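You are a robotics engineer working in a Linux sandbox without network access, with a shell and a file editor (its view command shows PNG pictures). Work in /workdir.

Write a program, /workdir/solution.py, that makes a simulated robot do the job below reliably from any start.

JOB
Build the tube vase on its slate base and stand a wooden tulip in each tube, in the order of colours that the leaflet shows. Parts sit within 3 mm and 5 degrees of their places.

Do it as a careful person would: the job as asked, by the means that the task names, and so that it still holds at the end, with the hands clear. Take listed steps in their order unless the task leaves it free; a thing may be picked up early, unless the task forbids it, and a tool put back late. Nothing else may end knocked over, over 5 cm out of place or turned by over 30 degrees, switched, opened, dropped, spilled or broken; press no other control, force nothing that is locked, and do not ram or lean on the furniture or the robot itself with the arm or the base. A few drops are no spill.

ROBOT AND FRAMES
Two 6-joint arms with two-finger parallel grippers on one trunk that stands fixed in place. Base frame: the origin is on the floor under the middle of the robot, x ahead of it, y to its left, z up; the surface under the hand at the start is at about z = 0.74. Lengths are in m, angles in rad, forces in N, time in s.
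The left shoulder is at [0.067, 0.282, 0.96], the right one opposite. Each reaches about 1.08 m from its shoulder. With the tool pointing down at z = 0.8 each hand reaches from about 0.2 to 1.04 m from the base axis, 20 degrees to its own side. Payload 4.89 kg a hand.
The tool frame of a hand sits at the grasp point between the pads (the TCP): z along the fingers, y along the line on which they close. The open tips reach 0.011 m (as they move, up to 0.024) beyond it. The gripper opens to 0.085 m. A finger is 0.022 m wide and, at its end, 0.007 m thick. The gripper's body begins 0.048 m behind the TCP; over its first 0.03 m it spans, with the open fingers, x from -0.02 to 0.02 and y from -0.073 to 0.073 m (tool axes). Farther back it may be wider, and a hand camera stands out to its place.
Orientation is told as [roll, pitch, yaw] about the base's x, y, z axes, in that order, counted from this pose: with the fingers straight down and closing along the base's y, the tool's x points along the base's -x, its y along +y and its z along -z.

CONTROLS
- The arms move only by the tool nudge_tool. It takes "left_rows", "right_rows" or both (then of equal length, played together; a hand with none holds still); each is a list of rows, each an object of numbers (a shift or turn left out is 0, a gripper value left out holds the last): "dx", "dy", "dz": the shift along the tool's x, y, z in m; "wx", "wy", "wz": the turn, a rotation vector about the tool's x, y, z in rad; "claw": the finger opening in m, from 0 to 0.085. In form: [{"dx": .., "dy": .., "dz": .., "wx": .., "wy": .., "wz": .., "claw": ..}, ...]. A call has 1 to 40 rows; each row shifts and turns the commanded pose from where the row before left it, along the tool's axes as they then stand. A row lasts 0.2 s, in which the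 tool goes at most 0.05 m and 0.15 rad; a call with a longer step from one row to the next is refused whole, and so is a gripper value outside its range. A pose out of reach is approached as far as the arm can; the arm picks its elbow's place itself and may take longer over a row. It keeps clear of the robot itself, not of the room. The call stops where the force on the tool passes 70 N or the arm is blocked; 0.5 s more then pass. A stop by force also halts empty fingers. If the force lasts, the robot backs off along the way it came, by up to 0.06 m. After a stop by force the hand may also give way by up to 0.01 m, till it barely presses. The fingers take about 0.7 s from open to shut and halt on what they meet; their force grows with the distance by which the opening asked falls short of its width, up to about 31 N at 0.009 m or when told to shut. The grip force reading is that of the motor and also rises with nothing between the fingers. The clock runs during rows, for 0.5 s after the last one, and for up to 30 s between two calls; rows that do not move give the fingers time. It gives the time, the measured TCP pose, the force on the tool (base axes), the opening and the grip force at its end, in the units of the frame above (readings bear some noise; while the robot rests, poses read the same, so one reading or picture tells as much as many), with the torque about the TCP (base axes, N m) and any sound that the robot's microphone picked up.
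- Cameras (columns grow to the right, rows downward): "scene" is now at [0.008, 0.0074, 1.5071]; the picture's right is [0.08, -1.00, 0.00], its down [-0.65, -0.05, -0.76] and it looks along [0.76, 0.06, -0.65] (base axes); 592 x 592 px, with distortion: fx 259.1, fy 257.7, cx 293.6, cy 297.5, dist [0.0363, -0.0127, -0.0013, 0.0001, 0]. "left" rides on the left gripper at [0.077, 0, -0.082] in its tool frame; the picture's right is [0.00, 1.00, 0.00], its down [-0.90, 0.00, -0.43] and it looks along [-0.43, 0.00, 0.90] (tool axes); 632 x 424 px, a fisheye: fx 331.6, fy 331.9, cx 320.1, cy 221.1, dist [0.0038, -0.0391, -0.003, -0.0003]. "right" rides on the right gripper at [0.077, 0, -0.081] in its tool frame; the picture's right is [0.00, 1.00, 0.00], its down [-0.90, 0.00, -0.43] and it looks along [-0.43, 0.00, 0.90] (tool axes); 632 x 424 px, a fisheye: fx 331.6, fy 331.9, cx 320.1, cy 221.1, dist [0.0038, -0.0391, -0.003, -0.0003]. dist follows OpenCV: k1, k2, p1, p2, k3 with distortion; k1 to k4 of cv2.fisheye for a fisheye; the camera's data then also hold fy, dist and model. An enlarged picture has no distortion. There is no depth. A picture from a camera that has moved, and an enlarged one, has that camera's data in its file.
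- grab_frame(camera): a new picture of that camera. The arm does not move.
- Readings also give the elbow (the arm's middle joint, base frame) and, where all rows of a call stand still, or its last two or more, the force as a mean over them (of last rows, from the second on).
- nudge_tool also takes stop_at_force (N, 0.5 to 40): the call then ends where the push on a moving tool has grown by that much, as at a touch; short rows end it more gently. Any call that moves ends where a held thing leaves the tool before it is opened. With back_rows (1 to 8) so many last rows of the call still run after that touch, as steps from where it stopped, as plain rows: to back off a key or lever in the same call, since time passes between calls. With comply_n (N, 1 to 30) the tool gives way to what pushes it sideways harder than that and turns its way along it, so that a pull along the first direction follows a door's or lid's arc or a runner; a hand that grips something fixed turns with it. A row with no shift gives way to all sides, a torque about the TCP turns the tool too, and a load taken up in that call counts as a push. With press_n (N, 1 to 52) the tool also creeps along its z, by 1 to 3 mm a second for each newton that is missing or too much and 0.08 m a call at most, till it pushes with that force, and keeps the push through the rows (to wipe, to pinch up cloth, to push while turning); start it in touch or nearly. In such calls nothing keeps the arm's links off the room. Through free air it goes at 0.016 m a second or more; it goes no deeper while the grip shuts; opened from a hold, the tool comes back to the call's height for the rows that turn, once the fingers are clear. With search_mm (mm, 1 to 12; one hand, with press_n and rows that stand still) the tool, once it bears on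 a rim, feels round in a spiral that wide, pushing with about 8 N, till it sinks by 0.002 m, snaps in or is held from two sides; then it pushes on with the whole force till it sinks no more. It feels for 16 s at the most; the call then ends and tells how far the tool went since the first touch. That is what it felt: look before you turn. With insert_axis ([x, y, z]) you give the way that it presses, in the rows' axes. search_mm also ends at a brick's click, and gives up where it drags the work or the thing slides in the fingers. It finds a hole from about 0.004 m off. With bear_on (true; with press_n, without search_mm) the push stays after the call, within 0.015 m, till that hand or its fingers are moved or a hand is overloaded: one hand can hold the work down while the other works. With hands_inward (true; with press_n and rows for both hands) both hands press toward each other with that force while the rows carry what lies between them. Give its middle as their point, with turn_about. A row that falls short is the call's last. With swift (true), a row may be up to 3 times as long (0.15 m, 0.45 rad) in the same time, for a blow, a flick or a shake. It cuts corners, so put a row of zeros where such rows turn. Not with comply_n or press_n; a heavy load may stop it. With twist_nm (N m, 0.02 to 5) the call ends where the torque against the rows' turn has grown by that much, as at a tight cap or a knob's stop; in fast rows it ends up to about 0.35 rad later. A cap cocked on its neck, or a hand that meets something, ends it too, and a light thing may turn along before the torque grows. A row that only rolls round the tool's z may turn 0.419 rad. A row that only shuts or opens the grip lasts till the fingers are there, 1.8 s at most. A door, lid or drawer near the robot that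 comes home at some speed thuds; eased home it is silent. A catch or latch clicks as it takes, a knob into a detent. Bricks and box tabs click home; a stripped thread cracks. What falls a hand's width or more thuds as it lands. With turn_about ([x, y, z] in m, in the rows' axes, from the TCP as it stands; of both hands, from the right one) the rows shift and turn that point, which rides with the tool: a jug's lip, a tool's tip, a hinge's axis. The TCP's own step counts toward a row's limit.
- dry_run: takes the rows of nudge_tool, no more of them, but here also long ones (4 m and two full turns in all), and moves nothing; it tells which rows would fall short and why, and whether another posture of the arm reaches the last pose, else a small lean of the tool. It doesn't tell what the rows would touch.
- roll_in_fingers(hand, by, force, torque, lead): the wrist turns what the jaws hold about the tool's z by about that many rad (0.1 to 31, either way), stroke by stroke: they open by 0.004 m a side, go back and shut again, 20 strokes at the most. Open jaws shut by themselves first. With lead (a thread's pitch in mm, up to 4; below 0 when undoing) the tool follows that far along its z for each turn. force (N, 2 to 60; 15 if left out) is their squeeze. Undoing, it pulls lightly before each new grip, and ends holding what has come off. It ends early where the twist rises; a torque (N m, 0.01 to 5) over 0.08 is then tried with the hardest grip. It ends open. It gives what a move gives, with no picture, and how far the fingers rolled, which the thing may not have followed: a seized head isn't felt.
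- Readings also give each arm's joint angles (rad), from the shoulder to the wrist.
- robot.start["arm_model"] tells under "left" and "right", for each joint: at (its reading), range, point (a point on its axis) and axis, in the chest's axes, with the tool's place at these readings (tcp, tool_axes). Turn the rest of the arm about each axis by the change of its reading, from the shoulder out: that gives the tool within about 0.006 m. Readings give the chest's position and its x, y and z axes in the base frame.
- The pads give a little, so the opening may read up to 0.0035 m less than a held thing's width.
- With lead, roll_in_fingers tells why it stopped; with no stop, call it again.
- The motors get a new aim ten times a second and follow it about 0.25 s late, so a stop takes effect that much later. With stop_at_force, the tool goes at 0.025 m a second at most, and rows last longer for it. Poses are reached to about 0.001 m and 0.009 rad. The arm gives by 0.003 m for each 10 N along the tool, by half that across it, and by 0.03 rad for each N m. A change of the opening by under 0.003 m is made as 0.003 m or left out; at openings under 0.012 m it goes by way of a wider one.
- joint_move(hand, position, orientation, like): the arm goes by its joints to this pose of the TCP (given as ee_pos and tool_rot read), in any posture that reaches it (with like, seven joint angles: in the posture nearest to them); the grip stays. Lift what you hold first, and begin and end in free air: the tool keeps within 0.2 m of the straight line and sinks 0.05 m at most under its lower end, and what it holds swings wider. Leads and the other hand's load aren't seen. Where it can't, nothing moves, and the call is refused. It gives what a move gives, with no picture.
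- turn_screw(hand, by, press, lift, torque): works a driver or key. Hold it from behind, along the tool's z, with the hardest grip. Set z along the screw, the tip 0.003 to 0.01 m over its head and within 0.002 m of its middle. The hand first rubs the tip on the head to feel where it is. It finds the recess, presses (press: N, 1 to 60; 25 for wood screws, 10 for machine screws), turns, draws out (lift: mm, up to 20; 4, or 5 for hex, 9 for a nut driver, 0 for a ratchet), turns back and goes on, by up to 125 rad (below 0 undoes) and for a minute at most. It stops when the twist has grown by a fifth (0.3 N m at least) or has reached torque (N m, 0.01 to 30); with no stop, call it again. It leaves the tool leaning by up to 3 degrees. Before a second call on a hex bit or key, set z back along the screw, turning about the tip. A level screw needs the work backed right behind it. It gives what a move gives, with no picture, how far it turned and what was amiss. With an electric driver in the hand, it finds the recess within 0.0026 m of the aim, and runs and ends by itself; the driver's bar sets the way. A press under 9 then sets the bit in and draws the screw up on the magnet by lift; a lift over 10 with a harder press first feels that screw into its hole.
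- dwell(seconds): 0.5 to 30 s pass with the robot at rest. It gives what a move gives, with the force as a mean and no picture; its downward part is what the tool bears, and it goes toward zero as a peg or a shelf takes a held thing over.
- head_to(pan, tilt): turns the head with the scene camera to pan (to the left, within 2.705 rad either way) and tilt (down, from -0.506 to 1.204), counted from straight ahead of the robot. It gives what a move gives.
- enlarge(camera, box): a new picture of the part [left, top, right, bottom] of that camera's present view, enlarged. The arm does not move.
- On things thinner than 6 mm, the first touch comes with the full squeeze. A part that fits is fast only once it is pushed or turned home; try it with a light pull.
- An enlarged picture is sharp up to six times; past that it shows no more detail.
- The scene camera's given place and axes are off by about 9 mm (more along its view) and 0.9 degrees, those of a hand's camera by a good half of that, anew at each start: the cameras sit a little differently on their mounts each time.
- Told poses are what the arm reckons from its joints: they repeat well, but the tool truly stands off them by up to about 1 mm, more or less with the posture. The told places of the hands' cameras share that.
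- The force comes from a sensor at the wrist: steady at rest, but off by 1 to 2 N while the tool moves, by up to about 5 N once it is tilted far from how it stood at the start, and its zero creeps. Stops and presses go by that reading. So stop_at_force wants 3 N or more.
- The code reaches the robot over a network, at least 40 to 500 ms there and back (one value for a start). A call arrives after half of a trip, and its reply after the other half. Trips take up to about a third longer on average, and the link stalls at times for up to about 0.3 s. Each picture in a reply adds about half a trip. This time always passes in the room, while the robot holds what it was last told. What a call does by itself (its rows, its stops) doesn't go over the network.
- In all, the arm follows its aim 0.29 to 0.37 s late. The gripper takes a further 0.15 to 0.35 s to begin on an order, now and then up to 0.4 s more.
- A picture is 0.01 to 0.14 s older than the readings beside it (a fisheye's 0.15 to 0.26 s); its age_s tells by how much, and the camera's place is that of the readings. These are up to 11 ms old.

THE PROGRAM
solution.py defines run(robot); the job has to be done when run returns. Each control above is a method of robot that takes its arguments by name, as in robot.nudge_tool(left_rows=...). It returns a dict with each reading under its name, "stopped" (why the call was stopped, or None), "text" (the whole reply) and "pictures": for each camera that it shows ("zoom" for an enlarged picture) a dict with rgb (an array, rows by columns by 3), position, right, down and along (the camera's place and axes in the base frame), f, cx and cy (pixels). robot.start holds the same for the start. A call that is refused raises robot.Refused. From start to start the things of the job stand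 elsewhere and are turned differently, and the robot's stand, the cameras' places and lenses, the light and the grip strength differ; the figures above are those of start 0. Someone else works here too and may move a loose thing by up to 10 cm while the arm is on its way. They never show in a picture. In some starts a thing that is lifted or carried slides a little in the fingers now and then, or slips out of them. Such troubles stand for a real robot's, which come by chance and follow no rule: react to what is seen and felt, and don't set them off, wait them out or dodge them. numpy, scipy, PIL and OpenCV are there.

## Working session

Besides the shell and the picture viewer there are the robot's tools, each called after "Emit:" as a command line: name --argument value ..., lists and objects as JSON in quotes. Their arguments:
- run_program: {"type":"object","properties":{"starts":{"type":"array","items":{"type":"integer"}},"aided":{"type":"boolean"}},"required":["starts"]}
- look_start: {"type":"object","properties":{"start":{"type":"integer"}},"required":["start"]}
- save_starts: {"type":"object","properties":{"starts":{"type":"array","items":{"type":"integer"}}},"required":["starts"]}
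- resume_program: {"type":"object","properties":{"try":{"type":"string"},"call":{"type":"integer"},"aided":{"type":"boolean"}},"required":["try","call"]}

Start 0 reads:
time_s: 0.0
left_ee_pos: [0.67, 0.3169, 0.9954]
left_tool_rot: [0.0, 0.0, -0.002]
left_wrist_force: [0.0, 0.0, 0.0]
left_moment: [0.0, 0.0, 0.0]
left_finger_gap: 0.0851
left_grip_force: 0.0
left_joint angles: [-0.051, 0.318, 0.0, 1.581, 1.899, 1.571, -0.052]
left_elbow: [0.1929, 0.42, 1.3639]
right_ee_pos: [0.5326, -0.174, 1.0891]
right_tool_rot: [0.0, 0.002, 0.0]
right_wrist_force: [0.0, 0.0, 0.0]
right_moment: [0.0, 0.0, 0.0]
right_finger_gap: 0.0851
right_grip_force: 0.0
right_joint angles: [0.227, 0.065, 0.0, 1.641, 1.705, 1.571, 0.225]
right_elbow: [0.0851, -0.407, 1.384]
chest position: [-0.0001, 0.0001, 0.9602]
chest axes: [[1.0, -0.0004, 0.0], [0.0004, 1.0, 0.0], [0.0, 0.0, 1.0]]
head pan, tilt: [0.079, 0.709]
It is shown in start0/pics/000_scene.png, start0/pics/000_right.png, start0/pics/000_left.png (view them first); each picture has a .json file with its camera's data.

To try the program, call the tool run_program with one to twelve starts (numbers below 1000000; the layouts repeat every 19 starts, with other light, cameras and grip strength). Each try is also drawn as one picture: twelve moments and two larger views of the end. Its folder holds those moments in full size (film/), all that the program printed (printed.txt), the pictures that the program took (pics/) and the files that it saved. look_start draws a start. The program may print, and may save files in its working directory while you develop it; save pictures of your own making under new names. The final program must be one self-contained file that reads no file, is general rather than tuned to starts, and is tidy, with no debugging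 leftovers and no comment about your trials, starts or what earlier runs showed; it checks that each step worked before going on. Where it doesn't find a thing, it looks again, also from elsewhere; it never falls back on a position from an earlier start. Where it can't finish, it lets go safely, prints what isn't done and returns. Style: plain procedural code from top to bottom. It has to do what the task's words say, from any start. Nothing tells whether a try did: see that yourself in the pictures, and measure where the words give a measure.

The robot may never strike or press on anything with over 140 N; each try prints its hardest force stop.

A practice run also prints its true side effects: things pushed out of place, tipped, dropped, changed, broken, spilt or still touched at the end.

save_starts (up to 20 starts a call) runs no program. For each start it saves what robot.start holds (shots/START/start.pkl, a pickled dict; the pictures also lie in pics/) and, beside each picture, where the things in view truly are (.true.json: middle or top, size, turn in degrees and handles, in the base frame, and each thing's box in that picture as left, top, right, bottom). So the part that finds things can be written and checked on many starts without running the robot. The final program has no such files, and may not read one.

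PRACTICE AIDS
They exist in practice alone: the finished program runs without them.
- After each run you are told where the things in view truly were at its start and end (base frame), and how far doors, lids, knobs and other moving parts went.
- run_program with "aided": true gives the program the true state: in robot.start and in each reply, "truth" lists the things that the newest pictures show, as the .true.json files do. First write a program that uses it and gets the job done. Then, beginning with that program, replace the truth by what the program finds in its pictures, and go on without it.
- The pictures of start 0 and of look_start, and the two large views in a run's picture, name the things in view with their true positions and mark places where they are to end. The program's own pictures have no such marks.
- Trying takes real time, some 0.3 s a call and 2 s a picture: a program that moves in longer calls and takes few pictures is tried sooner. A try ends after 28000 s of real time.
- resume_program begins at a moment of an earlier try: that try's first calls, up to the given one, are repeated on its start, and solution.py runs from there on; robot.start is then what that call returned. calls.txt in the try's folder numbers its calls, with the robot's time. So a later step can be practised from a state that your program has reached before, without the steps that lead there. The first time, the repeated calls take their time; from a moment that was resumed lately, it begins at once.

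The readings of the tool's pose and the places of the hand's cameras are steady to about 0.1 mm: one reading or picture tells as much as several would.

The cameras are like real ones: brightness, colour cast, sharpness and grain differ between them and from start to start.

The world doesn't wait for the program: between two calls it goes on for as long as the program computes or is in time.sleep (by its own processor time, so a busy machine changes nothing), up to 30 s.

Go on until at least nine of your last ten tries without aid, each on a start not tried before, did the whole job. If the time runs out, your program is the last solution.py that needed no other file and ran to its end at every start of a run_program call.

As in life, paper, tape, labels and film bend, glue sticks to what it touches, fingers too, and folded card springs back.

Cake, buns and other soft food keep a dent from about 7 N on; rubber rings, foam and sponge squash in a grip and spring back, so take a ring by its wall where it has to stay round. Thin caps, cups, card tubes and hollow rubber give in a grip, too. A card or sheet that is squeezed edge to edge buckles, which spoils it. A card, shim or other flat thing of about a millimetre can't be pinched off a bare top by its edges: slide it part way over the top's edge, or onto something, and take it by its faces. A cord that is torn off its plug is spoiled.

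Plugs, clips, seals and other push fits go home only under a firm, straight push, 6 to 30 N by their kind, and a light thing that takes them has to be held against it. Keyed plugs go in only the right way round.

```bash
cd /workdir; ls -laR . | head -50; cat start0/pics/*.json; nproc; python3 -c "import cv2, scipy, numpy; print(cv2.__version__, scipy.__version__, numpy.__version__)"
```

```text
.:
total 16
drwxr-xr-x  4 agent agent 4096 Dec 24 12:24 .
drwxr-xr-x 22 root  root  4096 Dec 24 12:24 ..
drwxr-xr-x  2 agent agent 4096 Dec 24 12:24 pics
drwxr-xr-x  3 agent agent 4096 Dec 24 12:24 start0

./pics:
total 8
drwxr-xr-x 2 agent agent 4096 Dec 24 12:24 .
drwxr-xr-x 4 agent agent 4096 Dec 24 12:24 ..

./start0:
total 12
drwxr-xr-x 3 agent agent 4096 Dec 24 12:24 .
drwxr-xr-x 4 agent agent 4096 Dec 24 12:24 ..
drwxr-xr-x 2 agent agent 4096 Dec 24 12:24 pics

./start0/pics:
total 1328
drwxr-xr-x 2 agent agent   4096 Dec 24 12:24 .
drwxr-xr-x 3 agent agent   4096 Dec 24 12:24 ..
-rw-r--r-- 1 agent agent    272 Jan  1  1970 000_left.json
-rw-r--r-- 1 agent agent 371769 Jan  1  1970 000_left.png
-rw-r--r-- 1 agent agent    273 Jan  1  1970 000_right.json
-rw-r--r-- 1 agent agent 391592 Jan  1  1970 000_right.png
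-rw-r--r-- 1 agent agent    275 Jan  1  1970 000_scene.json
-rw-r--r-- 1 agent agent 570454 Jan  1  1970 000_scene.png
{"position": [0.5933, 0.3174, 1.0768], "right": [0.0013, 1.0, 0.0011], "down": [0.9034, -0.0017, 0.4288], "along": [0.4288, 0.0004, -0.9034], "f": 331.6, "cx": 320.1, "cy": 221.1, "fy": 331.9, "dist": [0.0038, -0.0391, -0.003, -0.0003], "model": "fisheye", "age_s": 0.215}{"position": [0.4563, -0.1732, 1.1712], "right": [0.0004, 1.0, 0.0006], "down": [0.9037, -0.0006, 0.4281], "along": [0.4281, 0.0003, -0.9037], "f": 331.6, "cx": 320.1, "cy": 221.1, "fy": 331.9, "dist": [0.0038, -0.0391, -0.003, -0.0003], "model": "fisheye", "age_s": 0.187}{"position": [0.008, 0.0074, 1.5071], "right": [0.0779, -0.997, 0.0], "down": [-0.6485, -0.0507, -0.7595], "along": [0.7572, 0.0592, -0.6505], "f": 259.1, "cx": 293.6, "cy": 297.5, "fy": 257.7, "dist": [0.0363, -0.0127, -0.0013, 0.0001, 0], "model": "radial", "age_s": 0.109}2
4.12.0 1.16.1 2.3.5
```

View /workdir/start0/pics/000_scene.png

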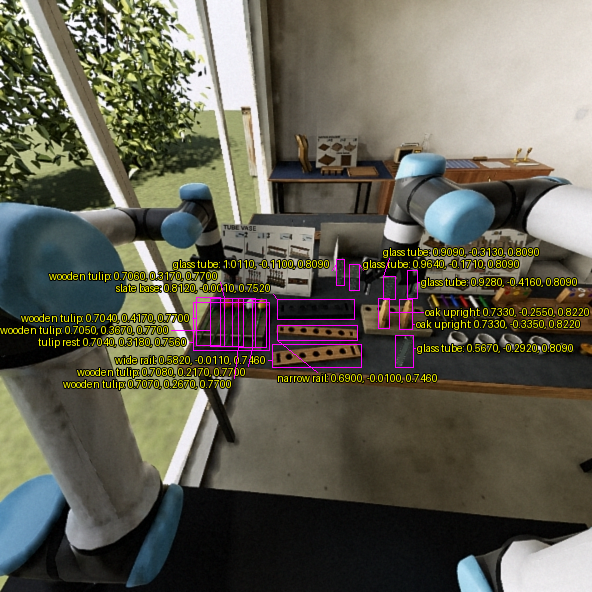

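View /workdir/start0/pics/000_right.png

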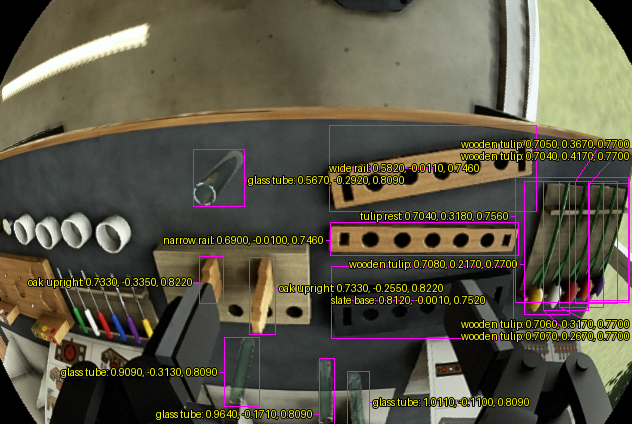

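View /workdir/start0/pics/000_left.png

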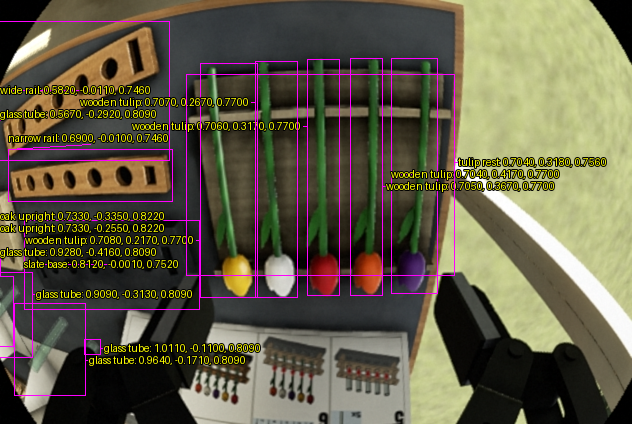

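Emit:
save_starts --starts '[0,1,2,3,4,5,6,7,8,9,10,11,12,13,14,15,16,17,18]'

```text
shots/0: start.pkl, pics/000_scene.true.json, pics/000_right.true.json, pics/000_left.true.json
shots/1: start.pkl, pics/000_scene.true.json, pics/000_right.true.json, pics/000_left.true.json
shots/2: start.pkl, pics/000_scene.true.json, pics/000_right.true.json, pics/000_left.true.json
shots/3: start.pkl, pics/000_scene.true.json, pics/000_right.true.json, pics/000_left.true.json
shots/4: start.pkl, pics/000_scene.true.json, pics/000_right.true.json, pics/000_left.true.json
shots/5: start.pkl, pics/000_scene.true.json, pics/000_right.true.json, pics/000_left.true.json
shots/6: start.pkl, pics/000_scene.true.json, pics/000_right.true.json, pics/000_left.true.json
shots/7: start.pkl, pics/000_scene.true.json, pics/000_right.true.json, pics/000_left.true.json
shots/8: start.pkl, pics/000_scene.true.json, pics/000_right.true.json, pics/000_left.true.json
shots/9: start.pkl, pics/000_scene.true.json, pics/000_right.true.json, pics/000_left.true.json
shots/10: start.pkl, pics/000_scene.true.json, pics/000_right.true.json, pics/000_left.true.json
shots/11: start.pkl, pics/000_scene.true.json, pics/000_right.true.json, pics/000_left.true.json
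shots/12: start.pkl, pics/000_scene.true.json, pics/000_right.true.json, pics/000_left.true.json
shots/13: start.pkl, pics/000_scene.true.json, pics/000_right.true.json, pics/000_left.true.json
shots/14: start.pkl, pics/000_scene.true.json, pics/000_right.true.json, pics/000_left.true.json
shots/15: start.pkl, pics/000_scene.true.json, pics/000_right.true.json, pics/000_left.true.json
shots/16: start.pkl, pics/000_scene.true.json, pics/000_right.true.json, pics/000_left.true.json
shots/17: start.pkl, pics/000_scene.true.json, pics/000_right.true.json, pics/000_left.true.json
shots/18: start.pkl, pics/000_scene.true.json, pics/000_right.true.json, pics/000_left.true.json
```

```bash
cd /workdir; ls -R shots/0; cat shots/0/pics/000_scene.true.json; echo; python3 -c "
import pickle
d=pickle.load(open('shots/0/start.pkl','rb'))
for k,v in d.items():
    if k=='pictures':
        for c,p in v.items():
            print(c,{a:(b.shape if a=='rgb' else b) for a,b in p.items()})
    else: print(k,repr(v))
"
```

```text
shots/0:
pics
start.pkl

shots/0/pics:
000_left.json
000_left.png
000_left.true.json
000_right.json
000_right.png
000_right.true.json
000_scene.json
000_scene.png
000_scene.true.json
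{"time_s": 0.0, "things": [{"name": "slate base", "centre": [0.812, -0.001, 0.752], "size": [0.312, 0.09, 0.024], "yaw": -85.0, "tilt": 0, "foot_top_z": [0.74, 0.764], "box": [277, 299, 354, 319]}, {"name": "oak upright", "centre": [0.733, -0.255, 0.822], "size": [0.012, 0.058, 0.127], "yaw": -90.0, "tilt": 0, "foot_top_z": [0.759, 0.886], "box": [378, 298, 389, 328]}, {"name": "oak upright", "centre": [0.733, -0.335, 0.822], "size": [0.012, 0.058, 0.127], "yaw": -90.0, "tilt": 0, "foot_top_z": [0.759, 0.886], "box": [399, 299, 412, 329]}, {"name": "wide rail", "centre": [0.582, -0.011, 0.746], "size": [0.308, 0.056, 0.012], "yaw": -79.0, "tilt": 0, "foot_top_z": [0.74, 0.752], "box": [272, 344, 361, 367]}, {"name": "narrow rail", "centre": [0.69, -0.01, 0.746], "size": [0.308, 0.042, 0.012], "yaw": -91.0, "tilt": 0, "foot_top_z": [0.74, 0.752], "box": [277, 325, 357, 340]}, {"name": "glass tube", "centre": [0.928, -0.416, 0.809], "size": [0.024, 0.024, 0.138], "yaw": 147.0, "tilt": 0, "foot_top_z": [0.74, 0.878], "box": [407, 270, 417, 298]}, {"name": "wooden tulip", "centre": [0.706, 0.317, 0.77], "size": [0.034, 0.033, 0.249], "yaw": -89.0, "tilt": 90, "foot_top_z": [0.75, 0.789], "box": [224, 298, 243, 346]}, {"name": "glass tube", "centre": [0.567, -0.292, 0.809], "size": [0.024, 0.024, 0.138], "yaw": -15.0, "tilt": 0, "foot_top_z": [0.74, 0.878], "box": [395, 335, 413, 367]}, {"name": "wooden tulip", "centre": [0.708, 0.217, 0.77], "size": [0.034, 0.033, 0.249], "yaw": -89.0, "tilt": 90, "foot_top_z": [0.75, 0.789], "box": [252, 299, 266, 347]}, {"name": "glass tube", "centre": [0.964, -0.171, 0.809], "size": [0.024, 0.024, 0.138], "yaw": 4.0, "tilt": 0, "foot_top_z": [0.74, 0.878], "box": [349, 264, 359, 290]}, {"name": "wooden tulip", "centre": [0.704, 0.417, 0.77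], "size": [0.034, 0.033, 0.249], "yaw": -89.0, "tilt": 90, "foot_top_z": [0.75, 0.789], "box": [196, 297, 220, 345]}, {"name": "glass tube", "centre": [1.011, -0.11, 0.809], "size": [0.024, 0.024, 0.138], "yaw": 21.0, "tilt": 0, "foot_top_z": [0.74, 0.878], "box": [336, 259, 344, 285]}, {"name": "wooden tulip", "centre": [0.707, 0.267, 0.77], "size": [0.034, 0.033, 0.249], "yaw": -89.0, "tilt": 90, "foot_top_z": [0.75, 0.789], "box": [238, 298, 255, 347]}, {"name": "glass tube", "centre": [0.909, -0.313, 0.809], "size": [0.024, 0.024, 0.138], "yaw": 136.0, "tilt": 0, "foot_top_z": [0.74, 0.878], "box": [383, 276, 395, 299]}, {"name": "wooden tulip", "centre": [0.705, 0.367, 0.77], "size": [0.034, 0.033, 0.249], "yaw": -89.0, "tilt": 90, "foot_top_z": [0.75, 0.789], "box": [210, 298, 232, 346]}, {"name": "tulip rest", "centre": [0.704, 0.318, 0.756], "size": [0.254, 0.224, 0.032], "yaw": -89.0, "tilt": 0, "foot_top_z": [0.74, 0.772], "box": [193, 302, 269, 350]}]}
stopped None
text 'time_s: 0.0\nleft_ee_pos: [0.67, 0.3169, 0.9954]\nleft_tool_rot: [0.0, 0.0, -0.002]\nleft_wrist_force: [0.0, 0.0, 0.0]\nleft_moment: [0.0, 0.0, 0.0]\nleft_finger_gap: 0.0851\nleft_grip_force: 0.0\nleft_joint angles: [-0.051, 0.318, 0.0, 1.581, 1.899, 1.571, -0.052]\nleft_elbow: [0.1929, 0.42, 1.3639]\nright_ee_pos: [0.5326, -0.174, 1.0891]\nright_tool_rot: [0.0, 0.002, 0.0]\nright_wrist_force: [0.0, 0.0, 0.0]\nright_moment: [0.0, 0.0, 0.0]\nright_finger_gap: 0.0851\nright_grip_force: 0.0\nright_joint angles: [0.227, 0.065, 0.0, 1.641, 1.705, 1.571, 0.225]\nright_elbow: [0.0851, -0.407, 1.384]\nchest position: [-0.0001, 0.0001, 0.9602]\nchest axes: [[1.0, -0.0004, 0.0], [0.0004, 1.0, 0.0], [0.0, 0.0, 1.0]]\nhead pan, tilt: [0.079, 0.709]'
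time_s 0.0
left_ee_pos [0.67, 0.3169, 0.9954]
left_tool_rot [0.0, 0.0, -0.002]
left_wrist_force [0.0, 0.0, 0.0]
left_moment [0.0, 0.0, 0.0]
left_finger_gap 0.0851
left_grip_force 0.0
left_joint angles [-0.051, 0.318, 0.0, 1.581, 1.899, 1.571, -0.052]
left_elbow [0.1929, 0.42, 1.3639]
right_ee_pos [0.5326, -0.174, 1.0891]
right_tool_rot [0.0, 0.002, 0.0]
right_wrist_force [0.0, 0.0, 0.0]
right_moment [0.0, 0.0, 0.0]
right_finger_gap 0.0851
right_grip_force 0.0
right_joint angles [0.227, 0.065, 0.0, 1.641, 1.705, 1.571, 0.225]
right_elbow [0.0851, -0.407, 1.384]
chest position [-0.0001, 0.0001, 0.9602]
chest axes [[1.0, -0.0004, 0.0], [0.0004, 1.0, 0.0], [0.0, 0.0, 1.0]]
head pan, tilt [0.079, 0.709]
scene {'position': array([0.008 , 0.0074, 1.5071]), 'right': array([ 0.0779, -0.997 ,  0.    ]), 'down': array([-0.6485, -0.0507, -0.7595]), 'along': array([ 0.7572,  0.0592, -0.6505]), 'f': 259.1, 'cx': 293.6, 'cy': 297.5, 'fy': 257.7, 'dist': array([ 0.0363, -0.0127, -0.0013,  0.0001,  0.    ]), 'model': 'radial', 'age_s': 0.109, 'rgb': (592, 592, 3)}
right {'position': array([ 0.4563, -0.1732,  1.1712]), 'right': array([4.e-04, 1.e+00, 6.e-04]), 'down': array([ 9.037e-01, -6.000e-04,  4.281e-01]), 'along': array([ 4.281e-01,  3.000e-04, -9.037e-01]), 'f': 331.6, 'cx': 320.1, 'cy': 221.1, 'fy': 331.9, 'dist': array([ 0.0038, -0.0391, -0.003 , -0.0003]), 'model': 'fisheye', 'age_s': 0.187, 'rgb': (424, 632, 3)}
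left {'position': array([0.5933, 0.3174, 1.0768]), 'right': array([0.0013, 1.    , 0.0011]), 'down': array([ 0.9034, -0.0017,  0.4288]), 'along': array([ 4.288e-01,  4.000e-04, -9.034e-01]), 'f': 331.6, 'cx': 320.1, 'cy': 221.1, 'fy': 331.9, 'dist': array([ 0.0038, -0.0391, -0.003 , -0.0003]), 'model': 'fisheye', 'age_s': 0.215, 'rgb': (424, 632, 3)}
arm_model {'left': {'at': [-0.05114, 0.31817, 0.0, 1.58109, 1.89909, 1.57097, -0.05201], 'range': [[-2.96706, 2.96706], [-1.65806, 1.95477], [0.0, 0.0], [0.03491, 2.86234], [-1.15192, 4.76475], [-2.96706, 2.96706], [-3.05433, 3.05433]], 'point': [[0.06, 0.42, 0.0], [0.0671, 0.2822, 0.0], [0.0671, 0.2822, 0.0], [0.1931, 0.4198, 0.4037], [0.5637, 0.4388, 0.2772], [0.5702, 0.312, 0.2772], [0.6701, 0.3171, 0.1772]], 'axis': [[0.0, 0.0, -1.0], [-0.0512, 0.9987, 0.0], [0.0, 0.0, 0.0], [-0.0512, 0.9987, 0.0], [0.0512, -0.9987, 0.0], [0.9987, 0.0512, -0.0002], [0.0002, -0.0002, 1.0]], 'slides': [False, False, False, False, False, False, False], 'tcp': [0.67, 0.3171, 0.0352], 'tool_axes': [[-1.0, 0.0008, 0.0002], [0.0008, 1.0, 0.0002], [-0.0002, 0.0002, -1.0]]}, 'right': {'at': [0.22619, 0.06475, 0.0, 1.64096, 1.70449, 1.57097, 0.22602], 'range': [[-2.96706, 2.96706], [-1.65806, 1.95477], [0.0, 0.0], [0.03491, 2.86234], [-1.15192, 4.76475], [-2.96706, 2.96706], [-3.05433, 3.05433]], 'point': [[0.06, -0.42, 0.0], [0.029, -0.2855, 0.0], [0.029, -0.2855, 0.0], [0.0853, -0.407, 0.4241], [0.4638, -0.3199, 0.3714], [0.4353, -0.1961, 0.3714], [0.5326, -0.1737, 0.2712]], 'axis': [[0.0, 0.0, 1.0], [-0.2243, 0.9745, 0.0], [0.0, 0.0, 0.0], [-0.2243, 0.9745, 0.0], [0.2243, -0.9745, 0.0], [-0.9745, -0.2243, 0.0013], [-0.0012, -0.0004, -1.0]], 'slides': [False, False, False, False, False, False, False], 'tcp': [0.5325, -0.1738, 0.1292], 'tool_axes':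 [[-1.0, -0.0003, 0.0012], [-0.0003, 1.0, -0.0004], [-0.0012, -0.0004, -1.0]]}}
```

View /workdir/shots/0/pics/000_scene.png

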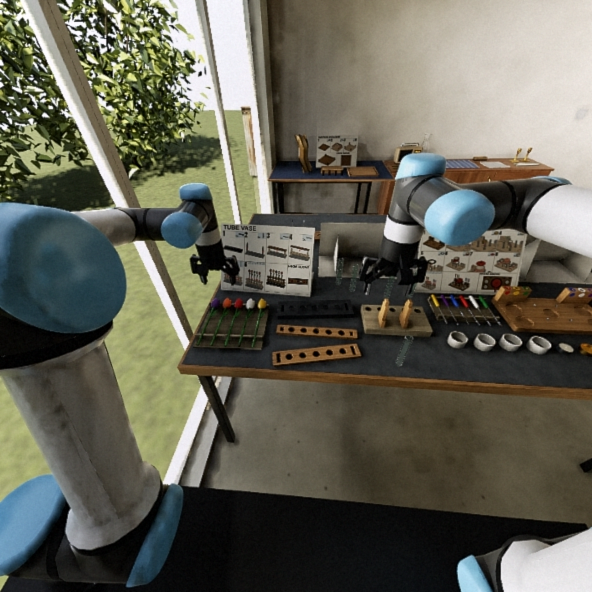

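```bash
cd /workdir; mkdir -p v; cat > mont.py <<'E'
import cv2, numpy as np, json
ims=[]
for s in range(19):
    im=cv2.imread(f'shots/{s}/pics/000_scene.png')
    t=json.load(open(f'shots/{s}/pics/000_scene.true.json'))['things']
    b=np.array([x['box'] for x in t])
    cx=(b[:,0].min()+b[:,2].max())//2; cy=(b[:,1].min()+b[:,3].max())//2-15
    c=cv2.getRectSubPix(im,(320,190),(float(cx),float(cy)))
    c=cv2.resize(c,None,fx=2.4,fy=2.4,interpolation=cv2.INTER_CUBIC)
    cv2.putText(c,str(s),(5,25),0,1,(0,255,255),2)
    ims.append(c)
ims.append(ims[0]*0)
for k in range(0,20,6):
    g=ims[k:k+6]
    while len(g)<6: g.append(ims[0]*0)
    cv2.imwrite(f'v/m{k//6}.png',np.vstack([np.hstack(g[i:i+2]) for i in (0,2,4)]))
E
python3 mont.py; python3 - <<'E'
import json,pickle
for s in range(19):
    d=pickle.load(open(f'/workdir/shots/{s}/start.pkl','rb'))
    T={}
    for c in ('scene','left','right'):
        for x in json.load(open(f'/workdir/shots/{s}/pics/000_{c}.true.json'))['things']:
            T[(x['name'],tuple(x['centre']))]=x
    print('==',s,d['left_ee_pos'],d['right_ee_pos'],d['head pan, tilt'],d['chest position'],d['pictures']['scene']['position'])
    for n in sorted(set(k[0] for k in T)):
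        xs=[v for k,v in T.items() if k[0]==n]
        print('  ',n,xs[0]['size'],xs[0]['foot_top_z'],[(x['centre'][0],x['centre'][1],int(x['yaw'])) for x in xs])
E
```

```text
== 0 [0.67, 0.3169, 0.9954] [0.5326, -0.174, 1.0891] [0.079, 0.709] [-0.0001, 0.0001, 0.9602] [0.008  0.0074 1.5071]
   glass tube [0.024, 0.024, 0.138] [0.74, 0.878] [(0.928, -0.416, 147), (0.567, -0.292, -15), (0.964, -0.171, 4), (1.011, -0.11, 21), (0.909, -0.313, 136)]
   narrow rail [0.308, 0.042, 0.012] [0.74, 0.752] [(0.69, -0.01, -91)]
   oak upright [0.012, 0.058, 0.127] [0.759, 0.886] [(0.733, -0.255, -90), (0.733, -0.335, -90)]
   slate base [0.312, 0.09, 0.024] [0.74, 0.764] [(0.812, -0.001, -85)]
   tulip rest [0.254, 0.224, 0.032] [0.74, 0.772] [(0.704, 0.318, -89)]
   wide rail [0.308, 0.056, 0.012] [0.74, 0.752] [(0.582, -0.011, -79)]
   wooden tulip [0.034, 0.033, 0.249] [0.75, 0.789] [(0.706, 0.317, -89), (0.708, 0.217, -89), (0.704, 0.417, -89), (0.707, 0.267, -89), (0.705, 0.367, -89)]
== 1 [0.6946, 0.3848, 1.0176] [0.6767, -0.2542, 0.9874] [0.084, 0.785] [0.0001, -0.0001, 0.9601] [0.0041 0.0075 1.5   ]
   glass tube [0.024, 0.024, 0.138] [0.74, 0.878] [(0.953, -0.1, -40), (0.61, -0.234, -118), (0.94, -0.399, -97), (0.569, -0.285, -63), (0.878, -0.364, -58)]
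   narrow rail [0.308, 0.042, 0.012] [0.74, 0.752] [(0.655, -0.006, -89)]
   oak upright [0.012, 0.058, 0.127] [0.759, 0.886] [(0.733, -0.255, -90), (0.733, -0.335, -90)]
   slate base [0.312, 0.09, 0.024] [0.74, 0.764] [(0.806, -0.016, -99)]
   tube block [0.24, 0.136, 0.032] [0.74, 0.772] [(0.765, -0.315, -90)]
   wide rail [0.308, 0.056, 0.012] [0.74, 0.752] [(0.579, 0.0, -88)]
   wooden tulip [0.034, 0.033, 0.249] [0.75, 0.789] [(0.747, 0.308, -94), (0.739, 0.208, -94), (0.754, 0.407, -94), (0.743, 0.258, -94), (0.75, 0.358, -94)]
== 2 [0.496, 0.2611, 1.0685] [0.54, -0.1514, 1.0582] [0.026, 0.621] [-0.0, -0.0, 0.9599] [0.0121 0.0025 1.5156]
   glass tube [0.024, 0.024, 0.138] [0.74, 0.878] [(0.653, -0.309, -15), (0.925, -0.05, 76), (0.835, -0.194, -58), (0.582, -0.278, 120), (0.879, -0.247, -127)]
   narrow rail [0.308, 0.042, 0.012] [0.74, 0.752] [(0.668, -0.002, -89)]
   oak upright [0.012, 0.058, 0.127] [0.759, 0.886] [(0.723, -0.248, -87), (0.726, -0.328, -87)]
   slate base [0.312, 0.09, 0.024] [0.74, 0.764] [(0.773, 0.011, -92)]
   tulip rest [0.254, 0.224, 0.032] [0.74, 0.772] [(0.721, 0.317, -89)]
   wide rail [0.308, 0.056, 0.012] [0.74, 0.752] [(0.567, -0.069, -80)]
   wooden tulip [0.034, 0.033, 0.249] [0.75, 0.789] [(0.723, 0.316, -89), (0.725, 0.216, -89), (0.722, 0.416, -89), (0.724, 0.266, -89), (0.723, 0.366, -89)]
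== 3 [0.6748, 0.2686, 1.0687] [0.5219, -0.2041, 1.0831] [0.024, 0.908] [-0.0, 0.0001, 0.9601] [-0.0031  0.0021  1.4893]
   glass tube [0.024, 0.024, 0.138] [0.74, 0.878] [(0.933, -0.082, -27), (0.903, -0.285, -123), (0.633, -0.253, -132), (0.613, -0.306, 97), (0.893, -0.438, -54)]
   narrow rail [0.308, 0.042, 0.012] [0.74, 0.752] [(0.681, -0.034, -88)]
   oak upright [0.012, 0.058, 0.127] [0.759, 0.886] [(0.728, -0.266, -91), (0.726, -0.346, -91)]
   slate base [0.312, 0.09, 0.024] [0.74, 0.764] [(0.788, -0.017, -85)]
   tulip rest [0.254, 0.224, 0.032] [0.74, 0.772] [(0.718, 0.307, -87)]
   wide rail [0.308, 0.056, 0.012] [0.74, 0.752] [(0.558, -0.104, 92)]
   wooden tulip [0.034, 0.033, 0.249] [0.75, 0.789] [(0.72, 0.306, -87), (0.726, 0.206, -87), (0.715, 0.406, -87), (0.723, 0.256, -87), (0.717, 0.356, -87)]
== 4 [0.5915, 0.3305, 1.0068] [0.6478, -0.1859, 1.0386] [-0.026, 0.897] [0.0001, 0.0002, 0.9601] [-0.0023 -0.0023  1.4904]
   glass tube [0.024, 0.024, 0.138] [0.74, 0.878] [(0.916, -0.39, 63), (0.944, -0.28, -22), (0.958, -0.074, 165), (0.658, -0.352, -38), (0.648, -0.276, -6)]
   narrow rail [0.308, 0.042, 0.012] [0.74, 0.752] [(0.674, -0.01, -93)]
   oak upright [0.012, 0.058, 0.127] [0.759, 0.886] [(0.733, -0.255, -90), (0.733, -0.335, -90)]
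   slate base [0.312, 0.09, 0.024] [0.74, 0.764] [(0.78, -0.021, -87)]
   tulip rest [0.254, 0.224, 0.032] [0.74, 0.772] [(0.731, 0.299, -92)]
   wide rail [0.308, 0.056, 0.012] [0.74, 0.752] [(0.591, -0.052, -93)]
   wooden tulip [0.034, 0.033, 0.249] [0.75, 0.789] [(0.733, 0.298, -92), (0.729, 0.198, -92), (0.737, 0.398, -92), (0.731, 0.248, -92), (0.735, 0.348, -92)]
== 5 [0.5335, 0.1722, 1.0177] [0.6795, -0.2163, 1.0366] [0.002, 0.812] [0.0001, 0.0, 0.9601] [2.9000e-03 2.0000e-04 1.4976e+00]
   glass tube [0.024, 0.024, 0.138] [0.74, 0.878] [(0.788, -0.456, 48), (0.664, -0.407, -105), (0.677, -0.303, -87), (0.937, -0.354, 26), (0.964, -0.294, 97)]
   narrow rail [0.308, 0.042, 0.012] [0.74, 0.752] [(0.68, -0.01, -91)]
   oak upright [0.012, 0.058, 0.127] [0.759, 0.886] [(0.733, -0.255, -90), (0.733, -0.335, -90)]
   slate base [0.312, 0.09, 0.024] [0.74, 0.764] [(0.793, -0.002, -80)]
   tube block [0.24, 0.136, 0.032] [0.74, 0.772] [(0.765, -0.315, -90)]
   wide rail [0.308, 0.056, 0.012] [0.74, 0.752] [(0.594, -0.252, 94)]
   wooden tulip [0.034, 0.033, 0.249] [0.75, 0.789] [(0.732, 0.308, -91), (0.73, 0.208, -91), (0.734, 0.408, -91), (0.731, 0.258, -91), (0.733, 0.358, -91)]
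== 6 [0.669, 0.3089, 1.041] [0.5321, -0.1762, 1.0909] [0.134, 0.635] [-0.0003, -0.0001, 0.96] [0.0106 0.013  1.5142]
   glass tube [0.024, 0.024, 0.138] [0.74, 0.878] [(0.717, -0.237, -74), (1.028, -0.237, -149), (0.636, -0.266, 163), (0.695, -0.351, -22), (0.638, -0.323, 36)]
   narrow rail [0.308, 0.042, 0.012] [0.74, 0.752] [(0.762, 0.007, -82)]
   oak upright [0.012, 0.058, 0.127] [0.759, 0.886] [(0.789, -0.246, -92), (0.787, -0.326, -92)]
   slate base [0.312, 0.09, 0.024] [0.74, 0.764] [(0.87, -0.008, -89)]
   tulip rest [0.254, 0.224, 0.032] [0.74, 0.772] [(0.746, 0.325, -91)]
   wide rail [0.308, 0.056, 0.012] [0.74, 0.752] [(0.653, -0.042, -92)]
   wooden tulip [0.034, 0.033, 0.249] [0.75, 0.789] [(0.748, 0.325, -91), (0.746, 0.225, -91), (0.75, 0.425, -91), (0.747, 0.275, -91), (0.749, 0.375, -91)]
== 7 [0.6155, 0.3296, 1.0804] [0.6832, -0.2797, 1.0162] [0.15, 0.745] [-0.0001, 0.0001, 0.96] [0.0055 0.0138 1.5037]
   glass tube [0.024, 0.024, 0.138] [0.74, 0.878] [(0.636, -0.02, -14), (1.031, -0.204, -76), (0.966, -0.402, 22), (0.708, -0.212, 12), (0.684, -0.155, -82)]
   narrow rail [0.308, 0.042, 0.012] [0.74, 0.752] [(0.788, 0.028, -89)]
   oak upright [0.012, 0.058, 0.127] [0.759, 0.886] [(0.833, -0.205, -90), (0.833, -0.285, -90)]
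   slate base [0.312, 0.09, 0.024] [0.74, 0.764] [(0.897, 0.041, -86)]
   tube block [0.24, 0.136, 0.032] [0.74, 0.772] [(0.865, -0.265, -90)]
   wide rail [0.308, 0.056, 0.012] [0.74, 0.752] [(0.7, 0.045, -91)]
   wooden tulip [0.034, 0.033, 0.249] [0.75, 0.789] [(0.786, 0.363, -85), (0.795, 0.264, -85), (0.777, 0.463, -85), (0.791, 0.313, -85), (0.782, 0.413, -85)]
== 8 [0.6074, 0.2738, 1.0739] [0.5128, -0.2263, 1.0742] [0.026, 0.668] [-0.0001, -0.0, 0.96] [0.0108 0.0025 1.5105]
   glass tube [0.024, 0.024, 0.138] [0.74, 0.878] [(0.889, -0.168, 35), (0.994, -0.324, 122), (0.595, -0.234, 59), (1.015, -0.214, -84), (0.6, -0.372, -121)]
   narrow rail [0.308, 0.042, 0.012] [0.74, 0.752] [(0.688, -0.014, -93)]
   oak upright [0.012, 0.058, 0.127] [0.759, 0.886] [(0.713, -0.249, -88), (0.716, -0.329, -88)]
   slate base [0.312, 0.09, 0.024] [0.74, 0.764] [(0.786, -0.012, -91)]
   tulip rest [0.254, 0.224, 0.032] [0.74, 0.772] [(0.73, 0.305, -100)]
   wide rail [0.308, 0.056, 0.012] [0.74, 0.752] [(0.58, -0.015, -98)]
   wooden tulip [0.034, 0.033, 0.249] [0.75, 0.789] [(0.732, 0.303, -100), (0.716, 0.205, -100), (0.749, 0.402, -100), (0.724, 0.254, -100), (0.741, 0.353, -100)]
== 9 [0.6557, 0.4552, 0.9874] [0.5375, -0.1597, 1.0398] [0.187, 0.759] [0.0, -0.0, 0.96] [0.0041 0.0171 1.5024]
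   glass tube [0.024, 0.024, 0.138] [0.74, 0.878] [(0.587, 0.055, 139), (0.921, 0.031, -6), (0.632, -0.212, -112), (0.952, -0.098, -120), (1.012, -0.107, -52)]
   narrow rail [0.308, 0.042, 0.012] [0.74, 0.752] [(0.732, 0.091, -90)]
   oak upright [0.012, 0.058, 0.127] [0.759, 0.886] [(0.756, -0.184, -89), (0.758, -0.264, -89)]
   slate base [0.312, 0.09, 0.024] [0.74, 0.764] [(0.832, 0.08, -93)]
   tulip rest [0.254, 0.224, 0.032] [0.74, 0.772] [(0.805, 0.414, -88)]
   wide rail [0.308, 0.056, 0.012] [0.74, 0.752] [(0.658, 0.061, -90)]
   wooden tulip [0.034, 0.033, 0.249] [0.75, 0.789] [(0.808, 0.413, -88), (0.812, 0.314, -88), (0.804, 0.513, -88), (0.81, 0.364, -88), (0.806, 0.463, -88)]
== 10 [0.518, 0.214, 1.037] [0.6674, -0.2557, 1.0159] [0.15, 0.747] [-0.0001, -0.0001, 0.96] [0.0054 0.0138 1.5035]
   glass tube [0.024, 0.024, 0.138] [0.74, 0.878] [(0.908, -0.362, 52), (0.892, -0.064, 2), (0.885, -0.277, -21), (0.922, -0.153, 84), (0.561, -0.258, -95)]
   narrow rail [0.308, 0.042, 0.012] [0.74, 0.752] [(0.692, 0.007, -91)]
   oak upright [0.012, 0.058, 0.127] [0.759, 0.886] [(0.733, -0.255, -90), (0.733, -0.335, -90)]
   slate base [0.312, 0.09, 0.024] [0.74, 0.764] [(0.793, 0.011, -96)]
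   tube block [0.24, 0.136, 0.032] [0.74, 0.772] [(0.765, -0.315, -90)]
   wide rail [0.308, 0.056, 0.012] [0.74, 0.752] [(0.601, -0.044, -86)]
   wooden tulip [0.034, 0.033, 0.249] [0.75, 0.789] [(0.747, 0.322, -88), (0.75, 0.222, -88), (0.743, 0.422, -88), (0.749, 0.272, -88), (0.745, 0.372, -88)]
== 11 [0.5818, 0.3687, 0.985] [0.5356, -0.166, 1.0116] [0.089, 0.738] [-0.0001, 0.0, 0.96] [0.0065 0.0082 1.5043]
   glass tube [0.024, 0.024, 0.138] [0.74, 0.878] [(0.63, -0.33, 70), (0.969, -0.173, 55), (0.809, -0.181, -118), (0.619, -0.271, -85), (0.901, -0.152, 65)]
   narrow rail [0.308, 0.042, 0.012] [0.74, 0.752] [(0.69, 0.016, -91)]
   oak upright [0.012, 0.058, 0.127] [0.759, 0.886] [(0.733, -0.255, -90), (0.733, -0.335, -90)]
   slate base [0.312, 0.09, 0.024] [0.74, 0.764] [(0.819, 0.003, 88)]
   tulip rest [0.254, 0.224, 0.032] [0.74, 0.772] [(0.742, 0.32, -87)]
   wide rail [0.308, 0.056, 0.012] [0.74, 0.752] [(0.61, -0.053, 89)]
   wooden tulip [0.034, 0.033, 0.249] [0.75, 0.789] [(0.745, 0.32, -87), (0.749, 0.22, -87), (0.74, 0.42, -87), (0.747, 0.27, -87), (0.742, 0.37, -87)]
== 12 [0.5808, 0.2958, 1.0767] [0.6609, -0.1836, 1.0199] [0.014, 0.794] [-0.0, -0.0001, 0.9602] [3.9000e-03 1.3000e-03 1.4993e+00]
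   glass tube [0.024, 0.024, 0.138] [0.74, 0.878] [(0.622, -0.236, 9), (0.923, -0.242, 168), (0.586, -0.338, 139), (0.568, -0.206, 137), (0.897, -0.389, 103)]
   narrow rail [0.308, 0.042, 0.012] [0.74, 0.752] [(0.684, -0.012, -78)]
   oak upright [0.012, 0.058, 0.127] [0.759, 0.886] [(0.733, -0.255, -90), (0.733, -0.335, -90)]
   slate base [0.312, 0.09, 0.024] [0.74, 0.764] [(0.805, 0.008, -93)]
   tube block [0.24, 0.136, 0.032] [0.74, 0.772] [(0.765, -0.315, -90)]
   wide rail [0.308, 0.056, 0.012] [0.74, 0.752] [(0.577, -0.002, -95)]
   wooden tulip [0.034, 0.033, 0.249] [0.75, 0.789] [(0.75, 0.314, -90), (0.75, 0.214, -90), (0.751, 0.414, -90), (0.75, 0.264, -90), (0.75, 0.364, -90)]
== 13 [0.5901, 0.4378, 1.085] [0.5354, -0.1664, 1.0824] [0.145, 0.808] [-0.0001, 0.0, 0.96] [0.0022 0.013  1.498 ]
   glass tube [0.024, 0.024, 0.138] [0.74, 0.878] [(0.693, -0.17, 49), (0.613, -0.175, -158), (0.703, -0.285, -176), (0.986, -0.027, 171), (0.917, -0.231, -156)]
   narrow rail [0.308, 0.042, 0.012] [0.74, 0.752] [(0.736, 0.088, -83)]
   oak upright [0.012, 0.058, 0.127] [0.759, 0.886] [(0.777, -0.163, -90), (0.777, -0.243, -90)]
   slate base [0.312, 0.09, 0.024] [0.74, 0.764] [(0.853, 0.097, -89)]
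   tulip rest [0.254, 0.224, 0.032] [0.74, 0.772] [(0.779, 0.41, -90)]
   wide rail [0.308, 0.056, 0.012] [0.74, 0.752] [(0.63, 0.1, -85)]
   wooden tulip [0.034, 0.033, 0.249] [0.75, 0.789] [(0.781, 0.41, -90), (0.781, 0.31, -90), (0.781, 0.51, -90), (0.781, 0.36, -90), (0.781, 0.46, -90)]
== 14 [0.6329, 0.2362, 1.0911] [0.6678, -0.3104, 1.0098] [0.056, 0.628] [-0.0, -0.0002, 0.9599] [0.0117 0.0055 1.5148]
   glass tube [0.024, 0.024, 0.138] [0.74, 0.878] [(0.875, -0.133, 28), (0.895, -0.218, -37), (0.632, -0.344, -3), (0.914, -0.03, 61), (0.948, -0.309, 97)]
   narrow rail [0.308, 0.042, 0.012] [0.74, 0.752] [(0.668, -0.001, -92)]
   oak upright [0.012, 0.058, 0.127] [0.759, 0.886] [(0.733, -0.255, -90), (0.733, -0.335, -90)]
   slate base [0.312, 0.09, 0.024] [0.74, 0.764] [(0.777, -0.003, -93)]
   tube block [0.24, 0.136, 0.032] [0.74, 0.772] [(0.765, -0.315, -90)]
   wide rail [0.308, 0.056, 0.012] [0.74, 0.752] [(0.574, 0.0, -82)]
   wooden tulip [0.034, 0.033, 0.249] [0.75, 0.789] [(0.7, 0.308, -85), (0.709, 0.208, -85), (0.69, 0.407, -85), (0.704, 0.258, -85), (0.695, 0.358, -85)]
== 15 [0.5587, 0.3633, 1.0914] [0.5568, -0.0664, 1.0159] [0.099, 0.935] [0.0, 0.0001, 0.96] [-0.0053  0.008   1.487 ]
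   glass tube [0.024, 0.024, 0.138] [0.74, 0.878] [(1.009, 0.031, -107), (0.951, -0.268, 119), (0.888, -0.106, 72), (0.542, -0.088, 87), (0.569, -0.145, 48)]
   narrow rail [0.308, 0.042, 0.012] [0.74, 0.752] [(0.678, 0.092, -93)]
   oak upright [0.012, 0.058, 0.127] [0.759, 0.886] [(0.699, -0.187, -88), (0.702, -0.267, -88)]
   slate base [0.312, 0.09, 0.024] [0.74, 0.764] [(0.772, 0.116, -91)]
   tube block [0.24, 0.136, 0.032] [0.74, 0.772] [(0.733, -0.246, -88)]
   wide rail [0.308, 0.056, 0.012] [0.74, 0.752] [(0.572, 0.098, -83)]
   wooden tulip [0.034, 0.033, 0.249] [0.75, 0.789] [(0.723, 0.414, -90), (0.723, 0.314, -90), (0.723, 0.514, -90), (0.723, 0.364, -90), (0.723, 0.464, -90)]
== 16 [0.6996, 0.354, 1.0157] [0.6259, -0.1775, 1.0568] [-0.002, 0.857] [0.0, 0.0003, 0.96] [ 2.0000e-04 -1.0000e-04  1.4938e+00]
   glass tube [0.024, 0.024, 0.138] [0.74, 0.878] [(0.899, -0.402, -46), (0.976, -0.16, -11), (0.901, -0.13, -79), (0.657, -0.336, -128), (0.639, -0.211, 116)]
   narrow rail [0.308, 0.042, 0.012] [0.74, 0.752] [(0.68, -0.022, -90)]
   oak upright [0.012, 0.058, 0.127] [0.759, 0.886] [(0.733, -0.255, -90), (0.733, -0.335, -90)]
   slate base [0.312, 0.09, 0.024] [0.74, 0.764] [(0.792, 0.005, -91)]
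   tulip rest [0.254, 0.224, 0.032] [0.74, 0.772] [(0.704, 0.313, -89)]
   wide rail [0.308, 0.056, 0.012] [0.74, 0.752] [(0.576, -0.001, -76)]
   wooden tulip [0.034, 0.033, 0.249] [0.75, 0.789] [(0.706, 0.312, -89), (0.708, 0.212, -89), (0.705, 0.412, -89), (0.707, 0.262, -89), (0.706, 0.362, -89)]
== 17 [0.5152, 0.3428, 1.0529] [0.6417, -0.0879, 1.0168] [0.113, 0.935] [-0.0, -0.0, 0.9599] [-0.0053  0.0092  1.4872]
   glass tube [0.024, 0.024, 0.138] [0.74, 0.878] [(0.645, -0.163, 159), (0.918, -0.272, 4), (1.005, -0.08, 133), (0.656, -0.113, -57), (0.627, -0.226, -151)]
   narrow rail [0.308, 0.042, 0.012] [0.74, 0.752] [(0.656, 0.097, -91)]
   oak upright [0.012, 0.058, 0.127] [0.759, 0.886] [(0.733, -0.155, -90), (0.733, -0.235, -90)]
   slate base [0.312, 0.09, 0.024] [0.74, 0.764] [(0.774, 0.098, -92)]
   tube block [0.24, 0.136, 0.032] [0.74, 0.772] [(0.765, -0.215, -90)]
   wide rail [0.308, 0.056, 0.012] [0.74, 0.752] [(0.56, 0.07, -88)]
   wooden tulip [0.034, 0.033, 0.249] [0.75, 0.789] [(0.689, 0.419, -87), (0.695, 0.32, -87), (0.684, 0.519, -87), (0.692, 0.369, -87), (0.687, 0.469, -87)]
== 18 [0.5911, 0.3057, 1.0515] [0.5358, -0.1667, 1.0848] [-0.007, 0.693] [-0.0002, -0.0001, 0.9601] [ 9.0000e-03 -6.0000e-04  1.5085e+00]
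   glass tube [0.024, 0.024, 0.138] [0.74, 0.878] [(0.936, -0.12, -147), (0.739, -0.464, 4), (0.934, -0.295, -109), (0.882, -0.114, -136), (0.858, -0.217, 84)]
   narrow rail [0.308, 0.042, 0.012] [0.74, 0.752] [(0.668, -0.02, -95)]
   oak upright [0.012, 0.058, 0.127] [0.759, 0.886] [(0.733, -0.255, -90), (0.733, -0.335, -90)]
   slate base [0.312, 0.09, 0.024] [0.74, 0.764] [(0.784, 0.016, -89)]
   tulip rest [0.254, 0.224, 0.032] [0.74, 0.772] [(0.716, 0.324, -91)]
   wide rail [0.308, 0.056, 0.012] [0.74, 0.752] [(0.568, -0.074, -85)]
   wooden tulip [0.034, 0.033, 0.249] [0.75, 0.789] [(0.718, 0.323, -91), (0.716, 0.223, -91), (0.721, 0.423, -91), (0.717, 0.273, -91), (0.72, 0.373, -91)]Traceback (most recent call last):
  File "/workdir/mont.py", line 6, in <module>
    b=np.array([x['box'] for x in t])
                ~^^^^^^^
KeyError: 'box'
```

View /workdir/v/m0.png

```text
The path /workdir/v/m0.png does not exist. Please provide a valid path.
```

```bash
cd /workdir; sed -i "s/for x in t\])/for x in t if 'box' in x])/" mont.py; python3 mont.py; ls v
```

```text
m0.png
m1.png
m2.png
m3.png
```

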